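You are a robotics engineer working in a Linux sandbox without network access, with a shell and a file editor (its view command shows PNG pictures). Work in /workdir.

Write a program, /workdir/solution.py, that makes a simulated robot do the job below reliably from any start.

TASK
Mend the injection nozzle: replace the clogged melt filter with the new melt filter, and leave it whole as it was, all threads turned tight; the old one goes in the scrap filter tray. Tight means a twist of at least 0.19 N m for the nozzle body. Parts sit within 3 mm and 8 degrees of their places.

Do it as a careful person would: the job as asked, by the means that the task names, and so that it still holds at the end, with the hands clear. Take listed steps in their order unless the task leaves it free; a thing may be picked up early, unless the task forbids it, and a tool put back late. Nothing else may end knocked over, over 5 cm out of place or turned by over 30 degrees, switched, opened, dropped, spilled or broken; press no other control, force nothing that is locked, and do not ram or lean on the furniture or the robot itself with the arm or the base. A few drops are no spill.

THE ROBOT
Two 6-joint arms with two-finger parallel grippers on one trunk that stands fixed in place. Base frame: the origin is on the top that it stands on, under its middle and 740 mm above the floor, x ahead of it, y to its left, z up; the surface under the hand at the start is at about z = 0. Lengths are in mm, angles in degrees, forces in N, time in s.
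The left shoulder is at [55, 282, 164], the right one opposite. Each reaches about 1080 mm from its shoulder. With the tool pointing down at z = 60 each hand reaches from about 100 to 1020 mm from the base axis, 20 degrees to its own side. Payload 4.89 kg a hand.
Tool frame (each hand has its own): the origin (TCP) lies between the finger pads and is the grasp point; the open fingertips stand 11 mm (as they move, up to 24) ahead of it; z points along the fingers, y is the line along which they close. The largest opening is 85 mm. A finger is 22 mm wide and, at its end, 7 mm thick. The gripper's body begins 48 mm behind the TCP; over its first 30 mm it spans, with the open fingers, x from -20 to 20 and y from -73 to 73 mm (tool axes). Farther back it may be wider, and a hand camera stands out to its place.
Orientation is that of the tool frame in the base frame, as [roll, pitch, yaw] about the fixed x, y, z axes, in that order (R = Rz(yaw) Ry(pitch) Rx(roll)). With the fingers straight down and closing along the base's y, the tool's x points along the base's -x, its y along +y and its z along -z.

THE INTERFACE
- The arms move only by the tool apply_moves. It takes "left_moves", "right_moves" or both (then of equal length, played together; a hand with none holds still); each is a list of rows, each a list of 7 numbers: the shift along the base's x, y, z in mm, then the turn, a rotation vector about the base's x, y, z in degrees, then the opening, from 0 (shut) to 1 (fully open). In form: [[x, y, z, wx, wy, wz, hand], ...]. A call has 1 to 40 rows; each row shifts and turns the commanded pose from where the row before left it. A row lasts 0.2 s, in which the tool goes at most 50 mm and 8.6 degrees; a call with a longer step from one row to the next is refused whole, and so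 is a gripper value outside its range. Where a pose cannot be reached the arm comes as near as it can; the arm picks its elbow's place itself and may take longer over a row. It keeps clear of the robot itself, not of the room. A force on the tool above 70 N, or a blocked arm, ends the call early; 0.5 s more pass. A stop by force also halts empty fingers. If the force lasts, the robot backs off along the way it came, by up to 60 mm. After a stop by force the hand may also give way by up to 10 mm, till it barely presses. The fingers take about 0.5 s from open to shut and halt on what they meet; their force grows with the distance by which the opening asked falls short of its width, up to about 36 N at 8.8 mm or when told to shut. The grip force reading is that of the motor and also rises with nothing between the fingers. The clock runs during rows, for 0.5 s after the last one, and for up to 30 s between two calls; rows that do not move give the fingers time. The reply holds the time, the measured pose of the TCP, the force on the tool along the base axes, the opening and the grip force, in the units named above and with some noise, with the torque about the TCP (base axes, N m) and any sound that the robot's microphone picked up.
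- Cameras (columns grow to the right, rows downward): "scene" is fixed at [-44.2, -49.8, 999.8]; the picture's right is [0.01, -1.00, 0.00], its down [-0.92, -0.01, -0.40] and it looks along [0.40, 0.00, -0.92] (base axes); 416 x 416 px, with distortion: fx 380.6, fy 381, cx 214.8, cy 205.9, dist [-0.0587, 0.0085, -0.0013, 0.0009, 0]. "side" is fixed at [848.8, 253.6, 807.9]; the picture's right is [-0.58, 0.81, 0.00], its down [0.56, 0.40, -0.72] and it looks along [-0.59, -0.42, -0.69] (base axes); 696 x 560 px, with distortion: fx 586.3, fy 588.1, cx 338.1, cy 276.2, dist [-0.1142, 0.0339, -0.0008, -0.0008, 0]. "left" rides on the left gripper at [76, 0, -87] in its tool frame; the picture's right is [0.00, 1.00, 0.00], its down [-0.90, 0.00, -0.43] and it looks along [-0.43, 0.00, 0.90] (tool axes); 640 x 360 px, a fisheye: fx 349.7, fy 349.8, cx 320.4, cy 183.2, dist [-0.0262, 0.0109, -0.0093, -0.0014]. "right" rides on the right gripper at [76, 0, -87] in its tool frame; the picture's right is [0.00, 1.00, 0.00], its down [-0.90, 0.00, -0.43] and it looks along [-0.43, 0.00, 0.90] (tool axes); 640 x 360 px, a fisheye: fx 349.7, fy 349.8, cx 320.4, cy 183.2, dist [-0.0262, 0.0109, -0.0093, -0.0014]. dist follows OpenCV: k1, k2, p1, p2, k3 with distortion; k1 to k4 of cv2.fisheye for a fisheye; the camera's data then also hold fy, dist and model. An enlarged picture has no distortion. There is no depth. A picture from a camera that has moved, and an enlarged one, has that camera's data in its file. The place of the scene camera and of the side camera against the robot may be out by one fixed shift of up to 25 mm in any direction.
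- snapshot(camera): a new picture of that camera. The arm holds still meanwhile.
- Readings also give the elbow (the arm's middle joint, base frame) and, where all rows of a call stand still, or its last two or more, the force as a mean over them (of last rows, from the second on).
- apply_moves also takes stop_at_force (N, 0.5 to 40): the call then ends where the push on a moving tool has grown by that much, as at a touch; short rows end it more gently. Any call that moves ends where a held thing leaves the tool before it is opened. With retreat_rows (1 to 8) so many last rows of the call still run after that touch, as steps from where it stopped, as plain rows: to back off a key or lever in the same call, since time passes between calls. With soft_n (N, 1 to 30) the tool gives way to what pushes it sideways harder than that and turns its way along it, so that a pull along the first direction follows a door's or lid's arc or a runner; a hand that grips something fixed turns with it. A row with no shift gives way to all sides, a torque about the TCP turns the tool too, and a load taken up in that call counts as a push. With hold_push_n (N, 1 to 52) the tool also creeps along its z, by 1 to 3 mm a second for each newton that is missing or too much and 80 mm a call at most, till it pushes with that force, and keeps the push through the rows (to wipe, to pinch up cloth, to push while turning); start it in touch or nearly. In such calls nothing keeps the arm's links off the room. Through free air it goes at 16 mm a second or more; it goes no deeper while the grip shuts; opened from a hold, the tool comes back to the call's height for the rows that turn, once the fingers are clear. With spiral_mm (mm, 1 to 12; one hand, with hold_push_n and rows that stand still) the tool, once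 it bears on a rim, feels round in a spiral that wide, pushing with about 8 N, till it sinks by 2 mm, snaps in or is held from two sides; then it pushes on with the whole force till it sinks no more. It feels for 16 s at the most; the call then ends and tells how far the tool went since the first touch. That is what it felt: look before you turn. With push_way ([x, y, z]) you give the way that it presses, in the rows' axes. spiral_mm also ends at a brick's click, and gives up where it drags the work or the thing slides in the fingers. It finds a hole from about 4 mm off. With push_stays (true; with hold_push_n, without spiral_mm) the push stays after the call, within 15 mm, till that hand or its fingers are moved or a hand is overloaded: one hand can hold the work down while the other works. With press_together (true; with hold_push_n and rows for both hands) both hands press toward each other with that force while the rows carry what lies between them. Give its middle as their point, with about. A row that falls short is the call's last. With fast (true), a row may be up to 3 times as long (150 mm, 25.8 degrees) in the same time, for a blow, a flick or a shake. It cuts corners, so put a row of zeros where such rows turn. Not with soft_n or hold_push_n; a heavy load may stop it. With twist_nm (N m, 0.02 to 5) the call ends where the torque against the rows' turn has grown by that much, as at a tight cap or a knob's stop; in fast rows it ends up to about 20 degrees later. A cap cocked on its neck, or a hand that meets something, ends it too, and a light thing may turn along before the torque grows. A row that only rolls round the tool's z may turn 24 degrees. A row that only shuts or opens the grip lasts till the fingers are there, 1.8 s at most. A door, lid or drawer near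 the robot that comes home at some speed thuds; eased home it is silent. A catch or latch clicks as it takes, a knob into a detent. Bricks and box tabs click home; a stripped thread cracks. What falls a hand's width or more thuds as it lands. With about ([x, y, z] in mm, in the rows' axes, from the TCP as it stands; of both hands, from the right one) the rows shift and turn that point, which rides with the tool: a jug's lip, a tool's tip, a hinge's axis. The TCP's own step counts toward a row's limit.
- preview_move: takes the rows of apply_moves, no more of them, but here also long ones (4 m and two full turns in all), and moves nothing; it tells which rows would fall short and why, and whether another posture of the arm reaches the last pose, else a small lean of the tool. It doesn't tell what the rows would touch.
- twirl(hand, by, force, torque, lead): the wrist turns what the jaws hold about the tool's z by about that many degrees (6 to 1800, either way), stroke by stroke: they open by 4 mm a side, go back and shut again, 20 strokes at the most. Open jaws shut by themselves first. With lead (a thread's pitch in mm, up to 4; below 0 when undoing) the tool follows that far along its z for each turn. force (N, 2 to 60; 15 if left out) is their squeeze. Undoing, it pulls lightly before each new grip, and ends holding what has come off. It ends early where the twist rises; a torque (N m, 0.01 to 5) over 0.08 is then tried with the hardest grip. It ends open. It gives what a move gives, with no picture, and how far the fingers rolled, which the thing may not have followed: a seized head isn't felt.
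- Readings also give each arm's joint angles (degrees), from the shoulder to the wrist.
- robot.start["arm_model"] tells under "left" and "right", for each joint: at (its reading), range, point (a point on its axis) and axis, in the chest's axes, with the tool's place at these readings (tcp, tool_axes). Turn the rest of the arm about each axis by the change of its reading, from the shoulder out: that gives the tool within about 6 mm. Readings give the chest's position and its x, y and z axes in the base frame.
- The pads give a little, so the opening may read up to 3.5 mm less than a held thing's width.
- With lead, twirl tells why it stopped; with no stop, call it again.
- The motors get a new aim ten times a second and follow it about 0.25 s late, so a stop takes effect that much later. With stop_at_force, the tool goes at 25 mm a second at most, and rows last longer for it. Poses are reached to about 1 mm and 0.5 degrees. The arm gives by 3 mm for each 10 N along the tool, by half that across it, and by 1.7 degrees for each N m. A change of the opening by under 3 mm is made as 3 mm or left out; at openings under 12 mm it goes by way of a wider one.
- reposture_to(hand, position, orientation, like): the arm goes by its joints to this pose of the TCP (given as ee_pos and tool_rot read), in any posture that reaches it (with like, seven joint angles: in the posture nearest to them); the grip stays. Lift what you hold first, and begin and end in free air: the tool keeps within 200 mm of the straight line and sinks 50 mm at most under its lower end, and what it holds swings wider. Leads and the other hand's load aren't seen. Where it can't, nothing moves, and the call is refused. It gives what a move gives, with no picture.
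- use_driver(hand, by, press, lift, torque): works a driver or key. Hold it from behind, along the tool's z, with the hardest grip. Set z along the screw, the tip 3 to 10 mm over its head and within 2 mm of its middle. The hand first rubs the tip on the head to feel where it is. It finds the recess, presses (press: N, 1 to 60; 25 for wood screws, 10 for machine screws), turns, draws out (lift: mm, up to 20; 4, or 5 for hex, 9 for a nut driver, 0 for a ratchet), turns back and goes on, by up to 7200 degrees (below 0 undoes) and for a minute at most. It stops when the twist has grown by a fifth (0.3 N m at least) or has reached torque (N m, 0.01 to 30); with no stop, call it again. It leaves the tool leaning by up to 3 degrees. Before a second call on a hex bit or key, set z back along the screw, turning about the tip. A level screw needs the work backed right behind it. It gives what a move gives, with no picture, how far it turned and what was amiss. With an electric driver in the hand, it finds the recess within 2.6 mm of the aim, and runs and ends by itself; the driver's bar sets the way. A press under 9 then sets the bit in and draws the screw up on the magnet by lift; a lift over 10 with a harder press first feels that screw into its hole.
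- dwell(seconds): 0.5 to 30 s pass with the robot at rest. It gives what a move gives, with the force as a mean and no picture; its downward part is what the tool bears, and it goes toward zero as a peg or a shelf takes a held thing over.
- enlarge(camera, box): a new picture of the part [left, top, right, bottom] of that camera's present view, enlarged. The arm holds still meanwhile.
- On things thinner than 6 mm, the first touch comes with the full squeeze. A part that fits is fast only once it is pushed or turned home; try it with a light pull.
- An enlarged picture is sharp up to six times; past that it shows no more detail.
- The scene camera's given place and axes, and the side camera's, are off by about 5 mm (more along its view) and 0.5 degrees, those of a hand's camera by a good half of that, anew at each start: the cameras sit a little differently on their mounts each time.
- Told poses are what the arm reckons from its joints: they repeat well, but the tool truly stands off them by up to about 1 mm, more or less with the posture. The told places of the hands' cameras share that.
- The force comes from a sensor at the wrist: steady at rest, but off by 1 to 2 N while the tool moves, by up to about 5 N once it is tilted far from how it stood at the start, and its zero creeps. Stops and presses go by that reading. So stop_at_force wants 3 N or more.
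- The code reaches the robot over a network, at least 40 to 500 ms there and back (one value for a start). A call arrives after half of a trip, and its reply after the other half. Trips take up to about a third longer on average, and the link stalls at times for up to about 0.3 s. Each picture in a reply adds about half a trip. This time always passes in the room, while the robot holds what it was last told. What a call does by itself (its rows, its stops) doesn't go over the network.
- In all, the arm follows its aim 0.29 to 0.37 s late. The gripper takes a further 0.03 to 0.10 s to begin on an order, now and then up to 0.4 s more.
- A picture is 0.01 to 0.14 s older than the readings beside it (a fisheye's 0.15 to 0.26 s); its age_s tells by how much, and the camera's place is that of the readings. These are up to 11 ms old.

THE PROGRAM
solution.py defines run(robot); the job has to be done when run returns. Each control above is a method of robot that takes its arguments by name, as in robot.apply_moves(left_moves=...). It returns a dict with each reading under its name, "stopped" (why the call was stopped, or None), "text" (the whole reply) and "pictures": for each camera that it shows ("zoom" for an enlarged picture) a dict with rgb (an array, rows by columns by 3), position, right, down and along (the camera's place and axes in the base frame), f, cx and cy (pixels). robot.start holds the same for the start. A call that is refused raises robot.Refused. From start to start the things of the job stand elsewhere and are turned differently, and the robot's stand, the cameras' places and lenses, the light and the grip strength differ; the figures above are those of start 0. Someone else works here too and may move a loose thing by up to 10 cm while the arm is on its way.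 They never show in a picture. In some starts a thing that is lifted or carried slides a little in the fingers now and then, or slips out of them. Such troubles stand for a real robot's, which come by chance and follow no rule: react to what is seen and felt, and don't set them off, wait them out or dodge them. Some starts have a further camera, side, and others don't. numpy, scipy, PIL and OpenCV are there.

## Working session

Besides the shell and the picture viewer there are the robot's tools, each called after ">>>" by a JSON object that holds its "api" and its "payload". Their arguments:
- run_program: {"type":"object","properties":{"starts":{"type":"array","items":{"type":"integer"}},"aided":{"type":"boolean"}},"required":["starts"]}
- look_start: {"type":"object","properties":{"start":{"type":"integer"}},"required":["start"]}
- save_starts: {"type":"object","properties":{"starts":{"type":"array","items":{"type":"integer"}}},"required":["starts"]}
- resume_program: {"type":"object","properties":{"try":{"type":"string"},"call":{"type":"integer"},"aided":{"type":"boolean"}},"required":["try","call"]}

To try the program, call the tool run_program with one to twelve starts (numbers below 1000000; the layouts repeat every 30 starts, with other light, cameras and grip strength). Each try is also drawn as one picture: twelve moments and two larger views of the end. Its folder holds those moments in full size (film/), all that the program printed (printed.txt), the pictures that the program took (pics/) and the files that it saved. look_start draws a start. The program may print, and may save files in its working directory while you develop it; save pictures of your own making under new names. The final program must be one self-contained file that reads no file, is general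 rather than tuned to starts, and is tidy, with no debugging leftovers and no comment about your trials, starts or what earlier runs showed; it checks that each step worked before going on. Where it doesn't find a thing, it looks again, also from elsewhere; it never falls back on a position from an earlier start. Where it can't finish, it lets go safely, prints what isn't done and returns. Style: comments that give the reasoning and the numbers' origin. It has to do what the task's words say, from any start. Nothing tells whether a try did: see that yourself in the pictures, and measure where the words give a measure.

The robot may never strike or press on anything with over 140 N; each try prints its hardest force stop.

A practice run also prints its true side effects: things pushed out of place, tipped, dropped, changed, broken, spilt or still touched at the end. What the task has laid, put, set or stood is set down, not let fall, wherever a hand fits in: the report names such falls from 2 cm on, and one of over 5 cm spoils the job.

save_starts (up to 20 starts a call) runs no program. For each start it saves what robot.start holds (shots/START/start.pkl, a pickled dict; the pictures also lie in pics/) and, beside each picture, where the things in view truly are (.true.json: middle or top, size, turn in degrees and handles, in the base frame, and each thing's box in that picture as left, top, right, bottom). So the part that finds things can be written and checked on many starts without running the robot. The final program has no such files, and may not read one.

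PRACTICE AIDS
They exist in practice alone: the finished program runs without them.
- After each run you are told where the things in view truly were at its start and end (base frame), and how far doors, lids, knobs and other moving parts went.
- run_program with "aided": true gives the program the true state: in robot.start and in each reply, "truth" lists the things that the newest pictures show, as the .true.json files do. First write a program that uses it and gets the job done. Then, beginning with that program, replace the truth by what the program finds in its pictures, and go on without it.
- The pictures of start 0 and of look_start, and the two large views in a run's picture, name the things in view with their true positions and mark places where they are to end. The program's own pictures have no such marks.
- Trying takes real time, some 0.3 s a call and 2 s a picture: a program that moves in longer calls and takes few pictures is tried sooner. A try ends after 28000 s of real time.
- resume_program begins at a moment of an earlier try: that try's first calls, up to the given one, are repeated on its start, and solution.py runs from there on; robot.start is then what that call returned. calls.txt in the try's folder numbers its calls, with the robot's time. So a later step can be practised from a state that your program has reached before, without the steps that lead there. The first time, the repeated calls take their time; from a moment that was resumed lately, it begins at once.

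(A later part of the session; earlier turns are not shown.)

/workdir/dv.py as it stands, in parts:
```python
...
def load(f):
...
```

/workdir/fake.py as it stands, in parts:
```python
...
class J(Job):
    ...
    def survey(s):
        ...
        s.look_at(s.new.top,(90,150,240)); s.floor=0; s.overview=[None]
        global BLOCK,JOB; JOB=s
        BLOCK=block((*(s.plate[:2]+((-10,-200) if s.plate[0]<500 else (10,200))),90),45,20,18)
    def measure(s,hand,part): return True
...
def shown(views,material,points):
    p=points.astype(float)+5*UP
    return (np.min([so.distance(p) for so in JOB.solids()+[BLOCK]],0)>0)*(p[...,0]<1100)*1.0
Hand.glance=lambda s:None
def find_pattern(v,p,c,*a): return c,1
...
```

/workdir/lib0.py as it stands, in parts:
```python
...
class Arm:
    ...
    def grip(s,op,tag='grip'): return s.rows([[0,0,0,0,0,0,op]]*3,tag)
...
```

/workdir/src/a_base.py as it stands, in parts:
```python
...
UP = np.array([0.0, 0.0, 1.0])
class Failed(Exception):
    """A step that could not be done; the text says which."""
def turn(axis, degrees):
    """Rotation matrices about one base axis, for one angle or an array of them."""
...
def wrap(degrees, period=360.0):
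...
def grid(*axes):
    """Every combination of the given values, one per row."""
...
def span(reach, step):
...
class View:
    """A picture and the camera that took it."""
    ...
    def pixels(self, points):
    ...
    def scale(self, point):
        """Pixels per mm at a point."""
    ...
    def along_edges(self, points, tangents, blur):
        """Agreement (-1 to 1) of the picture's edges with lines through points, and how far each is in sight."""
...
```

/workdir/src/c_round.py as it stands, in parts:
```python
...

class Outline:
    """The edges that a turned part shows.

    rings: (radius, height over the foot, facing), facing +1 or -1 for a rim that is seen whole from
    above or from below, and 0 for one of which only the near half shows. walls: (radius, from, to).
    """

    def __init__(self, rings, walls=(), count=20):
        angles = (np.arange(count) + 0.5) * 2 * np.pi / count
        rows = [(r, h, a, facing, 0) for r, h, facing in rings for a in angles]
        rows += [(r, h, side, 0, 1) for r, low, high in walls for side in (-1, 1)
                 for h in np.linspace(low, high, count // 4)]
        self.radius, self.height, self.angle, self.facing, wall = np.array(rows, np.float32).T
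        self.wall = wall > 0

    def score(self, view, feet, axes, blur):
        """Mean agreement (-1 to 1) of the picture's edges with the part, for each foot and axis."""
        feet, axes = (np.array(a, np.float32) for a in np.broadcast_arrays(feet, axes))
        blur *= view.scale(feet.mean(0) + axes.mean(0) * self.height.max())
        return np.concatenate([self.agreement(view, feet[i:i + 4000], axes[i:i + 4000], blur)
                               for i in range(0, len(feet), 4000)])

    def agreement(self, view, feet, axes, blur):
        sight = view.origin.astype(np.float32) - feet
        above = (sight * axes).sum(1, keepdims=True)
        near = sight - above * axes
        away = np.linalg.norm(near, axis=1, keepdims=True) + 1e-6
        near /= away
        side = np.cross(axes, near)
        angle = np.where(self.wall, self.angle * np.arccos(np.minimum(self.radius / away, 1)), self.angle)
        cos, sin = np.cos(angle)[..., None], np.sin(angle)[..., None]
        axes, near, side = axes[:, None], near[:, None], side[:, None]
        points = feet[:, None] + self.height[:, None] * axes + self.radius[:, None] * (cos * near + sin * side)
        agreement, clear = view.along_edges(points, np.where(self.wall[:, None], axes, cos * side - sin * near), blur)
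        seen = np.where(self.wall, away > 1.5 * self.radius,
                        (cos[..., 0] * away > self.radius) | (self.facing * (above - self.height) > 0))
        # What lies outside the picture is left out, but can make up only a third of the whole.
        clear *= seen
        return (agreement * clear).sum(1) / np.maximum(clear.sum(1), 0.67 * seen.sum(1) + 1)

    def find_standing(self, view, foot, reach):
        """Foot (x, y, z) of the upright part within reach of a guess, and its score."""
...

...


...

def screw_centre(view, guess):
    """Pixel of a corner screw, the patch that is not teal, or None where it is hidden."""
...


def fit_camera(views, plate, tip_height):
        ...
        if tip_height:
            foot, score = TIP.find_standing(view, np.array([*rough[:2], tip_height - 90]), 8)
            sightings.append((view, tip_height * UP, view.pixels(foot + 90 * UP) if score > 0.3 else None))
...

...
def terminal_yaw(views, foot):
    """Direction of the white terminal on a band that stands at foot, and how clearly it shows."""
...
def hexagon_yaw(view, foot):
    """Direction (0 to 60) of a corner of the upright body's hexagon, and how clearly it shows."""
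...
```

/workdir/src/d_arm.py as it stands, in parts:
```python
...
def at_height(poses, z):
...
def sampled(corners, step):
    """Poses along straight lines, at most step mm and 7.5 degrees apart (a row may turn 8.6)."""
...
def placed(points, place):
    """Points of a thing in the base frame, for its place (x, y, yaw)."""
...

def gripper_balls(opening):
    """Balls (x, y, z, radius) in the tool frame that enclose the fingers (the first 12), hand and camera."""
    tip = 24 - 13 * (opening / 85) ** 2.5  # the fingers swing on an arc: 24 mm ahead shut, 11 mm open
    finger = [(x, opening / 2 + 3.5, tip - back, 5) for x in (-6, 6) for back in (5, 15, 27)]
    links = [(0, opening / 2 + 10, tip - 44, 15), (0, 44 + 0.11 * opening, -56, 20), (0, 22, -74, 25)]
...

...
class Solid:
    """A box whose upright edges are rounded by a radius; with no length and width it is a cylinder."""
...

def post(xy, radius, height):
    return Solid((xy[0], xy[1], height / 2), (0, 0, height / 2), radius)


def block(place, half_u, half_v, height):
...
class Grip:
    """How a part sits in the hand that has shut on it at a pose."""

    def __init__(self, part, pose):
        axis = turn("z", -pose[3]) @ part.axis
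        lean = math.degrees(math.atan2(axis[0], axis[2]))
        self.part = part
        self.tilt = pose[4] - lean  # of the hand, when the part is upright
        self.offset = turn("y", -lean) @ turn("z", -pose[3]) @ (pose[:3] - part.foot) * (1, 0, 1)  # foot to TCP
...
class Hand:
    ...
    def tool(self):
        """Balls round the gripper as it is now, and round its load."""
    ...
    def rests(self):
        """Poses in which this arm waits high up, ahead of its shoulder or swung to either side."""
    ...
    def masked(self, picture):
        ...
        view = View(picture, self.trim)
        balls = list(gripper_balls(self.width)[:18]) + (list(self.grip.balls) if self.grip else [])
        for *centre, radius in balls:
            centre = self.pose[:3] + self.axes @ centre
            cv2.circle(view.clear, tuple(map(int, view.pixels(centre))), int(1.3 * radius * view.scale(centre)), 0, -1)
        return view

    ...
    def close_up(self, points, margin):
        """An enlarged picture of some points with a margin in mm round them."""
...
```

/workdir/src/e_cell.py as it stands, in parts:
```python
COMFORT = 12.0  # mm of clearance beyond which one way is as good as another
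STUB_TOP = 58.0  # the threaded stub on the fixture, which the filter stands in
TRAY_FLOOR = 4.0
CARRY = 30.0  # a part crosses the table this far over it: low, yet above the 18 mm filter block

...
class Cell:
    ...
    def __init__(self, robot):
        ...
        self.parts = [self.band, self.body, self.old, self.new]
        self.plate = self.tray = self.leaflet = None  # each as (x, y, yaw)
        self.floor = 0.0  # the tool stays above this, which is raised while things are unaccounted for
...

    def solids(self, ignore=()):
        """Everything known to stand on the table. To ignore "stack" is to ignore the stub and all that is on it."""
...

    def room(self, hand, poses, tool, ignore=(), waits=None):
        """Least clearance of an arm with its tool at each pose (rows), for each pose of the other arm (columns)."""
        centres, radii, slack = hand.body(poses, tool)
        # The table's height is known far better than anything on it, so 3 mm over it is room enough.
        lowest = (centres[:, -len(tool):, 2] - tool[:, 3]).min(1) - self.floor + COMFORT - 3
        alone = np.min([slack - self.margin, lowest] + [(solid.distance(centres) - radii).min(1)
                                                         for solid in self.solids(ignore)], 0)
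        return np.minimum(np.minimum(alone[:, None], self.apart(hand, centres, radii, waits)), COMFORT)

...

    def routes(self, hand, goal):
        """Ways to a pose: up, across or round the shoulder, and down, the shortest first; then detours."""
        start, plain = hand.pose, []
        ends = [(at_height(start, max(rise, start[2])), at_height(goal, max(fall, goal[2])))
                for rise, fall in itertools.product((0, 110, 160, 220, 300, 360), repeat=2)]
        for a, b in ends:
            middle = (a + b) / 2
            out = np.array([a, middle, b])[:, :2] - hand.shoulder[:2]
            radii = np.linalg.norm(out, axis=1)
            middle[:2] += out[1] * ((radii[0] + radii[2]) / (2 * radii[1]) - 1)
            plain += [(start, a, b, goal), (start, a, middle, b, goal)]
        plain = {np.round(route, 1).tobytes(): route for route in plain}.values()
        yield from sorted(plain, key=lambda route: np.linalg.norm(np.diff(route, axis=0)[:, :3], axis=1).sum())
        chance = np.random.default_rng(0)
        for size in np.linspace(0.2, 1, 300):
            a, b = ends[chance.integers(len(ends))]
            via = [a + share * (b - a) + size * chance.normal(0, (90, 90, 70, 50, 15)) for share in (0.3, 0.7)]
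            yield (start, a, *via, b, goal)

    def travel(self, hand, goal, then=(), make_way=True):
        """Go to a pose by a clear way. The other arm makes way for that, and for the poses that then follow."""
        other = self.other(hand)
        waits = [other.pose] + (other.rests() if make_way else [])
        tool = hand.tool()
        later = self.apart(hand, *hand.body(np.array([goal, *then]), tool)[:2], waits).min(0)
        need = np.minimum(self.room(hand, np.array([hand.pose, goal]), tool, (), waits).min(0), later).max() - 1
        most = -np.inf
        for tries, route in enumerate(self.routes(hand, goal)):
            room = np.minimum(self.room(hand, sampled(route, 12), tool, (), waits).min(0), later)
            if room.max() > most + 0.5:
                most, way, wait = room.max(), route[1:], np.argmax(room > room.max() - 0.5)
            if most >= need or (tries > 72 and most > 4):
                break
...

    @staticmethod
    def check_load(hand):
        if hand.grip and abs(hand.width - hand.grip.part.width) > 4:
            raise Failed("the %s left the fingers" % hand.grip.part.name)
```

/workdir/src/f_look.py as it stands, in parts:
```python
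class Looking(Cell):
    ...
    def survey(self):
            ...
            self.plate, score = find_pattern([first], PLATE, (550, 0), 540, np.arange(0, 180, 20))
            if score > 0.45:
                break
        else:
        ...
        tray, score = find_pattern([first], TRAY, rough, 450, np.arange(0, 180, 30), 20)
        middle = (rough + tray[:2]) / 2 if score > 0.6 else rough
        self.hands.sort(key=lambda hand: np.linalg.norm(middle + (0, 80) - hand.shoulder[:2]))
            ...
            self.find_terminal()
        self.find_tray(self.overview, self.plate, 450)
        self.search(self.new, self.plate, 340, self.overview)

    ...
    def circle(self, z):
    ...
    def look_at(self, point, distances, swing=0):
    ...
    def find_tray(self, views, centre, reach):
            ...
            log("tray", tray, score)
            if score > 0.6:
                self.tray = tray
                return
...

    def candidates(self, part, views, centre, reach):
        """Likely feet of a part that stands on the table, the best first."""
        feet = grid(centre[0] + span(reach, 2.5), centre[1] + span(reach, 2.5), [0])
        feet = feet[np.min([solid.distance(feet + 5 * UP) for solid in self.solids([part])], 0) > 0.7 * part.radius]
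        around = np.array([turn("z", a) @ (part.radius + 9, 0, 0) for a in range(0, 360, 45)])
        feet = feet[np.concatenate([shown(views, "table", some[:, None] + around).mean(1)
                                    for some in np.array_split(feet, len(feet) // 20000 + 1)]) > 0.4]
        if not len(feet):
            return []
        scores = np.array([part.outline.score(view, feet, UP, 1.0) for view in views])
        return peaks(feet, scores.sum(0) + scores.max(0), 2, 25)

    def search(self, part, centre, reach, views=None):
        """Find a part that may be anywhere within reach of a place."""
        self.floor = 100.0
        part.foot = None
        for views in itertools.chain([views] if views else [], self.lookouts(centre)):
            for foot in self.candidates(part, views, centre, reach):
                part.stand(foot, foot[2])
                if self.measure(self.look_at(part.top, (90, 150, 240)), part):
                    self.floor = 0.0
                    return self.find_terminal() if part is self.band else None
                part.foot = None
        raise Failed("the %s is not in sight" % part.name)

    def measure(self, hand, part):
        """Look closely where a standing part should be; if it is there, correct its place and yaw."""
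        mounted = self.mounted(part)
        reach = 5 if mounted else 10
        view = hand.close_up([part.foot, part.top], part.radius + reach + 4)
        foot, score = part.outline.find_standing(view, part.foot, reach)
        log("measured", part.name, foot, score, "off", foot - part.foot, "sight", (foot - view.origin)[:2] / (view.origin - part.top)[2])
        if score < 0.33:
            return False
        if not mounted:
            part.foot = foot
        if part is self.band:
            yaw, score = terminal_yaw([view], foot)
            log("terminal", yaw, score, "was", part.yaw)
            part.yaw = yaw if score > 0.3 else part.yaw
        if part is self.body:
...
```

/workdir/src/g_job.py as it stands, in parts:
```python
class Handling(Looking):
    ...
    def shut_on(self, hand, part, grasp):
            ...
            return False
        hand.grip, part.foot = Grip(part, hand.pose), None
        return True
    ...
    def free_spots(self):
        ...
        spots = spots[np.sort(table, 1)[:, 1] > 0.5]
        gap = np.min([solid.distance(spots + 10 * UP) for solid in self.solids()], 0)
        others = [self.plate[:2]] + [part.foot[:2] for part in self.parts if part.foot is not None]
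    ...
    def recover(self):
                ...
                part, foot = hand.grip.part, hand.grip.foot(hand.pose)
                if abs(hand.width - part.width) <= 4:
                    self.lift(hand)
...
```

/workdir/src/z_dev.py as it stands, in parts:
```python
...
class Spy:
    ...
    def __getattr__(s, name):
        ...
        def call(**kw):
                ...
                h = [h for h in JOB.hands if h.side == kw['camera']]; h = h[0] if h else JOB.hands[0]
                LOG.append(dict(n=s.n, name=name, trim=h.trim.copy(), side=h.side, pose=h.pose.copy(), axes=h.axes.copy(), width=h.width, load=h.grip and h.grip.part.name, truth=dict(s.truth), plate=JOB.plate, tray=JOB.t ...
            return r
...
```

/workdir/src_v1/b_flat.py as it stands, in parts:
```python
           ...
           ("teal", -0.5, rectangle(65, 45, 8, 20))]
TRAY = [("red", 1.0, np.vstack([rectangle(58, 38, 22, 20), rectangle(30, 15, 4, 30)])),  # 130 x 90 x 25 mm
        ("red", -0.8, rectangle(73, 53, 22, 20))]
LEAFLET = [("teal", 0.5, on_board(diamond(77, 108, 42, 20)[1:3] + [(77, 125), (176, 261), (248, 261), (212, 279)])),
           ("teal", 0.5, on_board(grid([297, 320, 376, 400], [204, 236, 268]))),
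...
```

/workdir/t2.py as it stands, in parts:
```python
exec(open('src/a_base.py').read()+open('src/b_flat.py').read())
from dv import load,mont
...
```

```bash
cd /workdir && python3 - <<'E'
def sub(p,pairs):
    s=open(p).read()
    for a,b in pairs:
        assert s.count(a)==1,(p,s.count(a),a)
        s=s.replace(a,b)
    open(p,'w').write(s)
def between(p,a,b,new):
    s=open(p).read(); i=s.index(a); j=s.index(b,i) if b else len(s)
    open(p,'w').write(s[:i]+new+s[j:])
open('edit.py','w').write('''def sub(p,pairs):
    s=open(p).read()
    for a,b in pairs:
        assert s.count(a)==1,(p,s.count(a),a)
        s=s.replace(a,b)
    open(p,'w').write(s)
def between(p,a,b,new):
    s=open(p).read(); i=s.index(a); j=s.index(b,i) if b else len(s)
    open(p,'w').write(s[:i]+new+s[j:])
''')
between('src/b_flat.py','TRAY = [','LEAFLET = [','''TRAY = [("red", 1.0, np.vstack([rectangle(63, 43, 24, 20), rectangle(62, 42, 1, 20), rectangle(30, 15, 4, 30)])),
        ("red", -0.5, rectangle(73, 53, 12, 20))]  # 130 x 90 x 25 mm
BLOCK = [("paper", 1.0, np.vstack([rectangle(41, 16, 18, 10), grid([0], [-8, 0, 8], [18])])),  # 90 x 40 x 18 mm
         ("table", 0.7, rectangle(57, 32, 5, 16)),
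         ("paper", -0.5, rectangle(53, 28, 12, 16))]
''')
sub('src/a_base.py',[('''    @staticmethod
    def read(''','''    def hide(self, centres, radii):
        """Mark what these balls cover as not worth looking at."""
        depth = (centres - self.origin) @ self.axes[:, 2]
        uv = self.pixels(centres)
        sizes = self.data["f"] * radii / np.maximum(depth, 1)
        for (u, v), size in zip(uv[depth > 30], sizes[depth > 30]):
            cv2.circle(self.clear, (int(u), int(v)), int(size), 0, -1)

    @staticmethod
    def read(''')])
between('src/c_round.py','class Outline:','def screw_centre','''class Outline:
    """The edges that a turned part shows.

    rings: (radius, height over the foot, facing), facing +1 or -1 for a rim that is seen whole from the
    top or from the foot, and 0 for one of which only the near half shows. walls: pairs of (radius, height).
    """

    def __init__(self, rings, walls=(), count=20):
        angles = (np.arange(count) + 0.5) * 2 * np.pi / count
        rows = [(r, h, a, facing, 0, 0) for r, h, facing in rings for a in angles]
        rows += [(r, h, side, 0, 1, (b[0] - a[0]) / (b[1] - a[1])) for a, b in walls for side in (-1, 1)
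                 for r, h in np.linspace(a, b, max(3, (b[1] - a[1]) // 4))]
        self.radius, self.height, self.angle, self.facing, wall, self.flare = np.array(rows, np.float32).T
        self.wall = wall > 0

    def score(self, view, feet, axes, blur):
        """Mean agreement (-1 to 1) of the picture's edges with the part, for each foot and axis; blur in mm."""
        feet, axes = (np.array(a, np.float32) for a in np.broadcast_arrays(feet, axes))
        blur *= view.scale(feet.mean(0) + axes.mean(0) * self.height.max())
        return np.concatenate([self.agreement(view, feet[i:i + 4000], axes[i:i + 4000], blur)
                               for i in range(0, len(feet), 4000)])

    def agreement(self, view, feet, axes, blur):
        sight = view.origin.astype(np.float32) - feet
        above = (sight * axes).sum(1, keepdims=True)
        near = sight - above * axes
        away = np.linalg.norm(near, axis=1, keepdims=True) + 1e-6
        near /= away
        side = np.cross(axes, near)
        grazing = (self.radius + self.flare * (above - self.height)) / away  # cosine of a wall's outline
        angle = np.where(self.wall, self.angle * np.arccos(np.clip(grazing, -1, 1)), self.angle)
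        cos, sin = np.cos(angle)[..., None], np.sin(angle)[..., None]
        axes, near, side = axes[:, None], near[:, None], side[:, None]
        outward = cos * near + sin * side
        points = feet[:, None] + self.height[:, None] * axes + self.radius[:, None] * outward
        tangents = np.where(self.wall[:, None], axes + self.flare[:, None] * outward, cos * side - sin * near)
        agreement, clear = view.along_edges(points, tangents, blur)
        seen = np.where(self.wall, np.abs(grazing) < 0.7,
                        (cos[..., 0] * away > self.radius) | (self.facing * (above - self.height) > 0))
        # What is out of sight is left out, but can make up only a third of the whole.
        clear *= seen
        return (agreement * clear).sum(1) / np.maximum(clear.sum(1), 0.67 * seen.sum(1) + 1)

    def find(self, view, foot, axis, reach):
        """Foot of the part within reach of a guess, at the same height and slant, and its score."""
        def score(feet, blur=0.3):
            return self.score(view, feet, axis, blur)

        feet = foot + grid(span(reach, 1), span(reach, 1), [0])
        return max((climb(score, guess, (0.5, 0.5, 0), 3) for guess in peaks(feet, score(feet, 0.6), 4, 2.5)),
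                   key=lambda found: found[1])


class Part:
    """One of the loose parts, in mm. It is gripped across its width, with the TCP at height grip over its foot.

    A pose of a part is (x, y, z of its middle, compass direction and elevation of its axis).
    """

    def __init__(self, name, outlines, width, radius, height, grip, seat):
        self.name, (self.upright, self.side_on) = name, outlines
        self.width, self.radius, self.height, self.grip, self.seat = width, radius, height, grip, seat
        self.foot = None  # None while it is held or lost
        self.axis = UP
        self.yaw = 0.0

    def stand(self, xy, z):
        self.foot, self.axis = np.array([xy[0], xy[1], z], float), UP

    @property
    def top(self):
        return self.foot + self.height * self.axis

    @property
    def lying(self):
        return self.axis[2] < 0.95

    def solid(self):
        lean, toward = np.degrees([math.acos(self.axis[2]), math.atan2(self.axis[1], self.axis[0])])
        return Solid((self.foot + self.top) / 2, (0, 0, self.height / 2), self.radius, turn("z", toward) @ turn("y", lean))

    def feet_and_axes(self, poses):
        toward, up = np.radians(poses[..., 3]), np.radians(poses[..., 4])
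        axes = np.stack([np.cos(up) * np.cos(toward), np.cos(up) * np.sin(toward), np.sin(up)], -1)
        return poses[..., :3] - axes * self.height / 2, axes

    def scores(self, views, poses, blur):
        """Fit of poses, all standing or all lying, to each view."""
        outline = self.upright if poses[0, 4] == 90 else self.side_on
        return np.array([outline.score(view, *self.feet_and_axes(poses), blur) for view in views])

    def fit(self, views, middle):
        """The pose within about 15 mm of a guess that explains close-ups from two sides best, and its score."""
        found = []
        for slants, slack in (([(0, 90)], 0), (grid(np.arange(0, 360, 15), [0, 20, 40]), 2)):
            poses = np.array([(*spot, *slant) for spot in middle + grid(span(15, 5), span(15, 5), span(10, 5))
                              for slant in slants])
            scores = self.scores(views, poses, 2.5).mean(0)
            for half in (poses[:, 3] < 180, poses[:, 3] >= 180):  # end for end, the parts look much alike
                for pose in peaks(poses[half], scores[half], 2, 7) if half.any() else []:
                    for step, blur in ((2.5, 1.6), (1.5, 1.0), (0.8, 0.5), (0.4, 0.3)):
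                        pose, _ = climb(lambda poses: self.scores(views, poses, blur).mean(0), pose,
                                        np.array([1, 1, 1, slack, slack]) * step, 1)
                    found.append((pose, self.scores(views, pose[None], 0.3).min()))
        return max(found, key=lambda pair: pair[1])


TIP = Outline([(1.05, 90, 1), (3.4, 90, 1), (7.5, 84, 1)])
BODY = (Outline([(1.05, 90, 1), (3.4, 90, 1), (7.5, 84, 1), (17.5, 66, 0)], [((17.5, 26), (17.5, 62))]),
        Outline([(3.4, 90, 1), (7.5, 84, 0), (22, 22, 0), (22, 0, -1)], [((17.5, 26), (17.5, 64)), ((17, 67), (4, 89))]))
BAND = [Outline([(21.4, 32, 1), (18.6, 32, 1), (21.5, 0.5, -1)], [((21.5, 3), (21.5, 29))])] * 2
FILTER = [Outline([(8, 46, 1), (9, 45, 1), (9, 1, -1)], [((9, 5), (9, 42))])] * 2
SCREWS = grid([-52, 52], [-32, 32], [12.8])  # middles of the black heads in the plate's corners


''')
sub('src/c_round.py',[('TIP.find_standing(view, np.array([*rough[:2], tip_height - 90]), 8)','TIP.find(view, np.array([*rough[:2], tip_height - 90]), UP, 8)')])
sub('src/d_arm.py',[('''

def post(''','''
    def balls(self, step):
        """Centres of balls that fill the solid."""
        reach = self.half + (self.radius, self.radius, 0)
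        points = self.centre + grid(*[np.linspace(-r, r, int(2 * r / step) + 2) for r in reach]) @ self.axes.T
        return points[self.distance(points) < 1]


def post('''),
('''        balls = list(gripper_balls(self.width)[:18]) + (list(self.grip.balls) if self.grip else [])
        for *centre, radius in balls:
            centre = self.pose[:3] + self.axes @ centre
            cv2.circle(view.clear, tuple(map(int, view.pixels(centre))), int(1.3 * radius * view.scale(centre)), 0, -1)
''','''        balls = np.vstack([gripper_balls(self.width)[:18]] + ([self.grip.balls] if self.grip else []))
        view.hide(self.pose[:3] + balls[:, :3] @ self.axes.T, 1.25 * balls[:, 3])
'''),
('''    def __init__(self, part, pose):
        axis =''','''    def __init__(self, part, pose, width):
        axis ='''),
('''        self.part = part
        self.tilt''','''        self.part, self.width = part, width
        self.tilt'''),
('''def gripper_balls(opening):''','''def fingertips(opening):
    """How far the fingertips stand ahead of the TCP: they swing on an arc, from 24 mm shut to 11 mm open."""
    return 24 - 13 * (opening / 85) ** 2.5


def gripper_balls(opening):'''),
('''    tip = 24 - 13 * (opening / 85) ** 2.5  # the fingers swing on an arc: 24 mm ahead shut, 11 mm open
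''','''    tip = fingertips(opening)
''')])
sub('src/e_cell.py',[
('CARRY = 30.0  # a part crosses the table this far over it: low, yet above the 18 mm filter block','CARRY = 15.0  # a part crosses the table this low, so that it comes to little harm if it slips'),
('self.plate = self.tray = self.leaflet = None','self.plate = self.tray = self.leaflet = self.block = None'),
('''        return np.minimum(np.minimum(alone''','''        return np.minimum(np.minimum(alone'''),
('def room(self, hand, poses, tool, ignore=(), waits=None):','def room(self, hand, poses, tool, ignore=(), waits=None, skim=COMFORT - 3):'),
('''        # The table's height is known far better than anything on it, so 3 mm over it is room enough.
        lowest = (centres[:, -len(tool):, 2] - tool[:, 3]).min(1) - self.floor + COMFORT - 3
''','''        # The table's height is known far better than anything on it, so at rest 3 mm over it is room enough.
        lowest = (centres[:, -len(tool):, 2] - tool[:, 3]).min(1) - self.floor + skim
'''),
('tool, (), waits).min(0), later).max() - 1','tool, (), waits, 0).min(0), later).max() - 1'),
('sampled(route, 12), tool, (), waits).min(0)','sampled(route, 12), tool, (), waits, 0).min(0)'),
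('abs(hand.width - hand.grip.part.width) > 4','abs(hand.width - hand.grip.width) > 6'),
('tries > 72 and','tries > 80 and'),
])
between('src/e_cell.py','    def solids(','    def room(','''    def fittings(self):
        """The solids on or in which a part can come to rest: the fixture's plate and clamps, and the tray."""
        solids = [] if self.plate is None else [block(self.plate, 62, 42, 14), block(self.plate, 44, 22, 34)]
        return solids + [block((*placed([u, v, 0], self.tray)[:2], self.tray[2]), du, dv, 25)
                         for u, v, du, dv in ((62, 0, 3, 45), (-62, 0, 3, 45), (0, 42, 65, 3), (0, -42, 65, 3))
                         if self.tray is not None]

    def obstacles(self, ignore=()):
        """The other known solids. To ignore "stack" is to ignore the stub and all that is on it."""
        solids = [post((0, 0), 55, 100), post((-35, 0), 45, 900)]  # the camera mast between the arms
        if self.plate is not None:
            solids += [post(self.plate, 28, 40)] + ([] if "stack" in ignore else [post(self.plate, 14, STUB_TOP)])
        if self.block is not None:
            solids += [block(self.block, 46, 21, 18)]
        if self.leaflet is not None:  # the sheet, and the prop behind it
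            axes = turn("z", self.leaflet[2])
            solids += [Solid(placed(on_board([(210, 152)])[0], self.leaflet), (213, 5, 154), axes=axes @ turn("x", -30)),
                       Solid(placed([0, 45, 75], self.leaflet), (115, 55, 75), axes=axes)]
        return solids + [part.solid() for part in self.parts if part.foot is not None and part not in ignore
                         and not ("stack" in ignore and self.mounted(part))]

    def distance(self, points, ignore=()):
        """From each point to the nearest known solid."""
        return np.min([solid.distance(points) for solid in self.fittings() + self.obstacles(ignore)], 0)

''')
sub('src/e_cell.py',[('''        alone = np.min([slack - self.margin, lowest] + [(solid.distance(centres) - radii).min(1)
                                                         for solid in self.solids(ignore)], 0)
''','''        alone = np.min([slack - self.margin, lowest, (self.distance(centres, ignore) - radii).min(1)], 0)
''')])
between('src/e_cell.py','    def routes(','    def travel(','''    def routes(self, hand, goal):
        """Ways to a pose, the shortest (with a load, the lowest) first; then detours drawn at random."""
        def cost(route):
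            route = np.array(route)
            weights = 1 + (route[1:, 2] + route[:-1, 2]) / 40 if hand.grip else 1
            return (np.linalg.norm(np.diff(route, axis=0)[:, :3], axis=1) * weights).sum()

        start = hand.pose
        ends = [(at_height(start, max(rise, start[2])), at_height(goal, max(fall, goal[2])))
                for rise, fall in itertools.product((0, 80, 120, 170, 220, 300, 360), repeat=2)]
        plain = []
        for a, b in ends:  # up, across or round the shoulder, and down
            middle = (a + b) / 2
            out = np.array([a, middle, b])[:, :2] - hand.shoulder[:2]
            radii = np.linalg.norm(out, axis=1)
            middle[:2] += out[1] * ((radii[0] + radii[2]) / (2 * radii[1]) - 1)
            plain += [(start, a, b, goal), (start, a, middle, b, goal)]
        for share in np.linspace(0.1, 0.9, 9) if hand.grip else []:  # level, with one step up or down
            step = start + share * (goal - start)
            plain.append((start, at_height(step, start[2]), at_height(step, goal[2]), goal))
        yield from sorted({np.round(route, 1).tobytes(): route for route in plain}.values(), key=cost)
        chance = np.random.default_rng(0)
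        for size in np.linspace(0.2, 1, 300):
            a, b = ends[chance.integers(len(ends))]
            via = [a + share * (b - a) + size * chance.normal(0, (90, 90, 70, 50, 15)) for share in (0.3, 0.7)]
            yield start, a, *via, b, goal

''')
sub('src/e_cell.py',[('tries > 80 and','tries > 110 and')])
sub('src/f_look.py',[('middle = (rough + tray[:2]) / 2 if score > 0.6 else rough','middle = (rough + tray[:2]) / 2 if score > 0.45 else rough'),
('            if score > 0.6:\n                self.tray','            if score > 0.45:\n                self.tray'),
('''        self.find_tray(self.overview, self.plate, 450)
''','''        found, score = find_pattern(self.overview, BLOCK, self.plate, 340, np.arange(0, 180, 20), 10)
        self.block = found if score > 0.6 else None
        self.find_tray(self.overview, self.plate, 450)
''')])
between('src/f_look.py','    def candidates(',None,'''    def candidates(self, part, views, centre, reach):
        """Likely middles of a part, standing or lying, in wide views; the best first."""
        spots = grid(centre[0] + span(reach, 3), centre[1] + span(reach, 3), [part.width / 2])
        busy = np.zeros(len(spots), bool)
        for view in views:
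            for solid in self.obstacles():
                view.hide(solid.balls(10), 7)
            # The table is plain, so only spots with edges near them need be tried.
            edges = cv2.blur(np.linalg.norm(view.edges(1), axis=2) * view.clear, (25, 25))
            near = view.read(edges, view.pixels(spots.reshape(int(len(spots) ** 0.5), -1, 3))).ravel()
            busy |= near > 1.3 * np.median(edges[view.clear > 0])
        found = []
        for height, slants in ((part.height / 2, [(0, 90)]), (part.width / 2, grid(np.arange(0, 360, 15), [0]))):
            middles = at_height(spots[busy], height)
            for _ in range(3):  # what would be inside a thing may be on top of it
                middles[self.distance(middles - (0, 0, height - 3)) < 0, 2] += 6
            middles = middles[self.distance(middles) > 0.3 * part.width]
            poses = np.array([(*middle, *slant) for middle in middles for slant in slants])
            if len(poses):
                scores = part.scores(views, poses, 1.2)
                found.append(np.column_stack([poses, (scores.mean(0) + scores.max(0)) / 2]))
        found = np.vstack(found + [np.zeros((0, 6))])
        return [pose for pose in peaks(found, found[:, 5], 3, 30) if pose[5] > 0.1] if len(found) else []

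    def search(self, part, centre, reach, views=None):
        """Find a part that may be anywhere within reach of a place, and see how it rests."""
        self.floor, part.foot, tried = 100.0, None, []
        for views in itertools.chain([views] if views else [], self.lookouts(centre)):
            for pose in self.candidates(part, views, centre, reach):
                log("candidate", pose)
                if sum(np.linalg.norm(pose[:3] - middle) < 10 for middle in tried) > 1:
                    continue
                tried.append(pose[:3])
                if self.inspect(part, pose[:3]):
                    self.floor = 0.0
                    return self.find_terminal() if part is self.band and not part.lying else None
            reach += 30
        raise Failed("the %s is not in sight" % part.name)

    def inspect(self, part, middle):
        """Look at a place from two sides, and note the part's pose if it is there."""
        try:
            views = [self.look_at(middle, (140, 190, 260), swing).close_up([middle], part.height / 2 + 30)
                     for swing in (0, 150)]
        except NoRoom:
            return False
        pose, score = part.fit(views, middle)
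        log("found", part.name, pose, score)
        if score > 0.3:
            part.foot, part.axis = part.feet_and_axes(pose)
            if not part.lying:  # it stands on the table, unless it is clearly on something else
                part.stand(pose, pose[2] - part.height / 2 if self.distance(part.foot, [part]) < 0 else 0)
        return score > 0.3

    def measure(self, hand, part):
        """Look closely where a part should be; if it is there, correct its place and yaw."""
        mounted = self.mounted(part)
        reach = 5 if mounted else 10
        view = hand.close_up([part.foot, part.top], part.radius + reach + 4)
        foot, score = (part.side_on if part.lying else part.upright).find(view, part.foot, part.axis, reach)
        log("measured", part.name, foot, score, "off", foot - part.foot, "sight", (foot - view.origin)[:2] / (view.origin - part.top)[2])
        if score < 0.3:
            return False
        if not mounted:
            part.foot = foot
        if part is self.band and not part.lying:
            yaw, score = terminal_yaw([view], foot)
            log("terminal", yaw, score, "was", part.yaw)
            part.yaw = yaw if score > 0.3 else part.yaw
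        if part is self.body and not part.lying:
            yaw, score = hexagon_yaw(view, foot)
            log("hexagon", yaw, score, "was", part.yaw % 60)
            part.yaw += wrap(yaw - part.yaw, 60) if score > 0.3 else 0
        return True
''')
sub('src/g_job.py',[('gap = np.min([solid.distance(spots + 10 * UP) for solid in self.solids()], 0)','gap = self.distance(spots + 10 * UP)'),
('Grip(part, hand.pose)','Grip(part, hand.pose, hand.width)'),
('abs(hand.width - part.width) <= 4','abs(hand.width - hand.grip.width) <= 6')])
E
sed -i 's/np.min(\[so.distance(p) for so in JOB.solids()+\[BLOCK\]\],0)>0/JOB.distance(p)>0/; s/        BLOCK=block((\*(s.plate\[:2\]+((-10,-200) if s.plate\[0\]<500 else (10,200))),90),45,20,18)/        s.block=np.array([*(s.plate[:2]+((-10,-200) if s.plate[0]<500 else (10,200))),90])/; s/global BLOCK,JOB/global JOB/' fake.py
cat > dl.py <<'E'
import pickle,glob,json,cv2,numpy as np
exec(''.join(open(f'/workdir/src/{f}.py').read() for f in ('a_base','b_flat','c_round','d_arm','e_cell','f_look','g_job')))
from dv import load,mont
np.set_printoptions(precision=2,suppress=True,linewidth=200)
def log(*a): pass
NAMES = {'heater band': 'heater band', 'nozzle body': 'nozzle body', 'new filter': 'new melt filter', 'clogged filter': 'clogged melt filter'}
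def entries(run):
    L=pickle.load(open(run+'/log.pkl','rb'))
    if isinstance(L,dict): L=L['pics']
    F=[f for f in sorted(glob.glob(run+'/pics/*.png'),key=lambda f:int(f.split('/')[-1].split('_')[0])) if '/000_' not in f]
    F=F[-len(L):]
    for e,f in zip(L,F): e['file']=f; e['run']=run
    return L
def view(e,trim=None):
    v=View(load(e['file']),e['trim'] if trim is None else trim)
    b=gripper_balls(e['width'])[:18]; v.hide(e['pose'][:3]+b[:,:3]@e['axes'].T,1.25*b[:,3])
    return v
def gam(v): return (255*(v.rgb[:,:,::-1]/255.)**.65).astype(np.uint8).copy()
class R0:
    start=pickle.load(open('/workdir/shots/0/start.pkl','rb'))
def cell(e):
    j=Job(R0); j.plate,j.tray,j.leaflet,j.block=e['plate'],e['tray'],e['leaflet'],e.get('block')
    for p in j.parts: p.foot,p.axis,p.yaw=e['parts'][p.name]
    return j
E
sed -i 's/leaflet=JOB.leaflet,/leaflet=JOB.leaflet, block=JOB.block,/' src/z_dev.py
cat > t8.py <<'E'
from dl import *
import time
for run in sorted(glob.glob('runs/014*')):
    E=entries(run)
    e=[e for e in E if e['trim'].any()][0]
    V=[view(x,e['trim']) for x in E if x['name']=='snapshot'][:3]
    j=cell(e); j.block=B=find_pattern(V,BLOCK,j.plate,340,np.arange(0,180,20),10)[0]; j.new.foot=None
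    t=time.time(); C=j.candidates(j.new,V,j.plate,340)
    print(run[5:],e['truth']['new melt filter']['centre'],'%.1fs'%(time.time()-t),*C)
    for e in E:
        if e['name']=='snapshot' and 'lookouts' in e['by'] and e['n']>90 and e['n']<170:
            j=cell(e); j.block=B; p=[p for p in j.parts if p.foot is None][0]
            t=time.time(); T=e['truth'][NAMES[p.name]]; C=j.candidates(p,[view(e)],np.add(T['centre'],(60,-50,0)),200)
            print('     #',e['n'],T['centre'],T['yaw'],'%.1fs'%(time.time()-t),*C)
E
python3 t8.py
```

```text
014_start0 [313.0, 41.0, 23.0] 9.1s [243.95  68.12   9.   285.     0.     0.45] [210.95  62.12   9.   285.     0.     0.36] [309.95  41.12  23.     0.    90.     0.34]
014_start13 [949.0, 191.0, 23.0] 6.5s [947.14 189.29  23.     0.    90.     0.49] [881.14 150.29  21.   270.     0.     0.38] [878.14 273.29   9.   270.     0.     0.35]
     # 122 [871.0, 517.0, 19.0] 61.0 1.0s [868.   518.    17.5  150.     0.     0.42] [844.  500.   17.5 120.    0.    0.2] [898.  518.   17.5 150.    0.    0.2]
     # 131 [871.0, 517.0, 19.0] 61.0 0.9s [874.   515.    17.5  330.     0.     0.29] [853.  539.   17.5 330.    0.    0.2] [892.   539.    17.5  180.     0.     0.17]
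     # 140 [871.0, 517.0, 19.0] 61.0 0.1s [874.   269.    45.     0.    90.     0.15]
     # 149 [871.0, 517.0, 19.0] 61.0 0.7s [871.  515.   17.5 330.    0.    0.3] [865.   281.    17.5  300.     0.     0.26] [859.   455.    17.5   75.     0.     0.24]
     # 158 [871.0, 517.0, 19.0] 61.0 0.8s [871.   518.    17.5  330.     0.     0.33] [853.   545.    17.5  225.     0.     0.28] [862.   464.    17.5   60.     0.     0.26]
     # 167 [871.0, 517.0, 19.0] 61.0 0.1s [739.  272.   17.5  90.    0.    0.2] [730.  329.   17.5 345.    0.    0.1]
014_start18 [194.0, -137.0, 23.0] 7.0s [ 170.18 -125.68    9.     90.      0.      0.39] [ 56.18 240.32   9.    15.     0.     0.39] [ 200.18 -125.68    9.     90.      0.      0.35]
014_start25 [222.0, -380.0, 23.0] 13.4s [ 222.85 -376.29   23.      0.     90.      0.51] [ 273.85 -223.29    9.     90.      0.      0.39] [ 270.85 -100.29   21.     90.      0.      0.36]
014_start29 [281.0, -237.0, 23.0] 8.7s [ 218.53 -101.96   21.     90.      0.      0.4 ] [ 278.53 -179.96   21.    270.      0.      0.34] [ 278.53 -236.96   23.      0.     90.      0.34]
014_start5 [719.0, 412.0, 23.0] 10.5s [880.7  104.54   9.    90.     0.     0.42] [943.7  524.54   9.   345.     0.     0.4 ] [988.7  -12.46   9.   195.     0.     0.38]
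     # 104 [746.0, 445.0, 9.0] -39.0 1.1s [761.   419.     9.   135.     0.     0.35] [749.   470.     9.   300.     0.     0.33] [779.   443.     9.   150.     0.     0.24]
```

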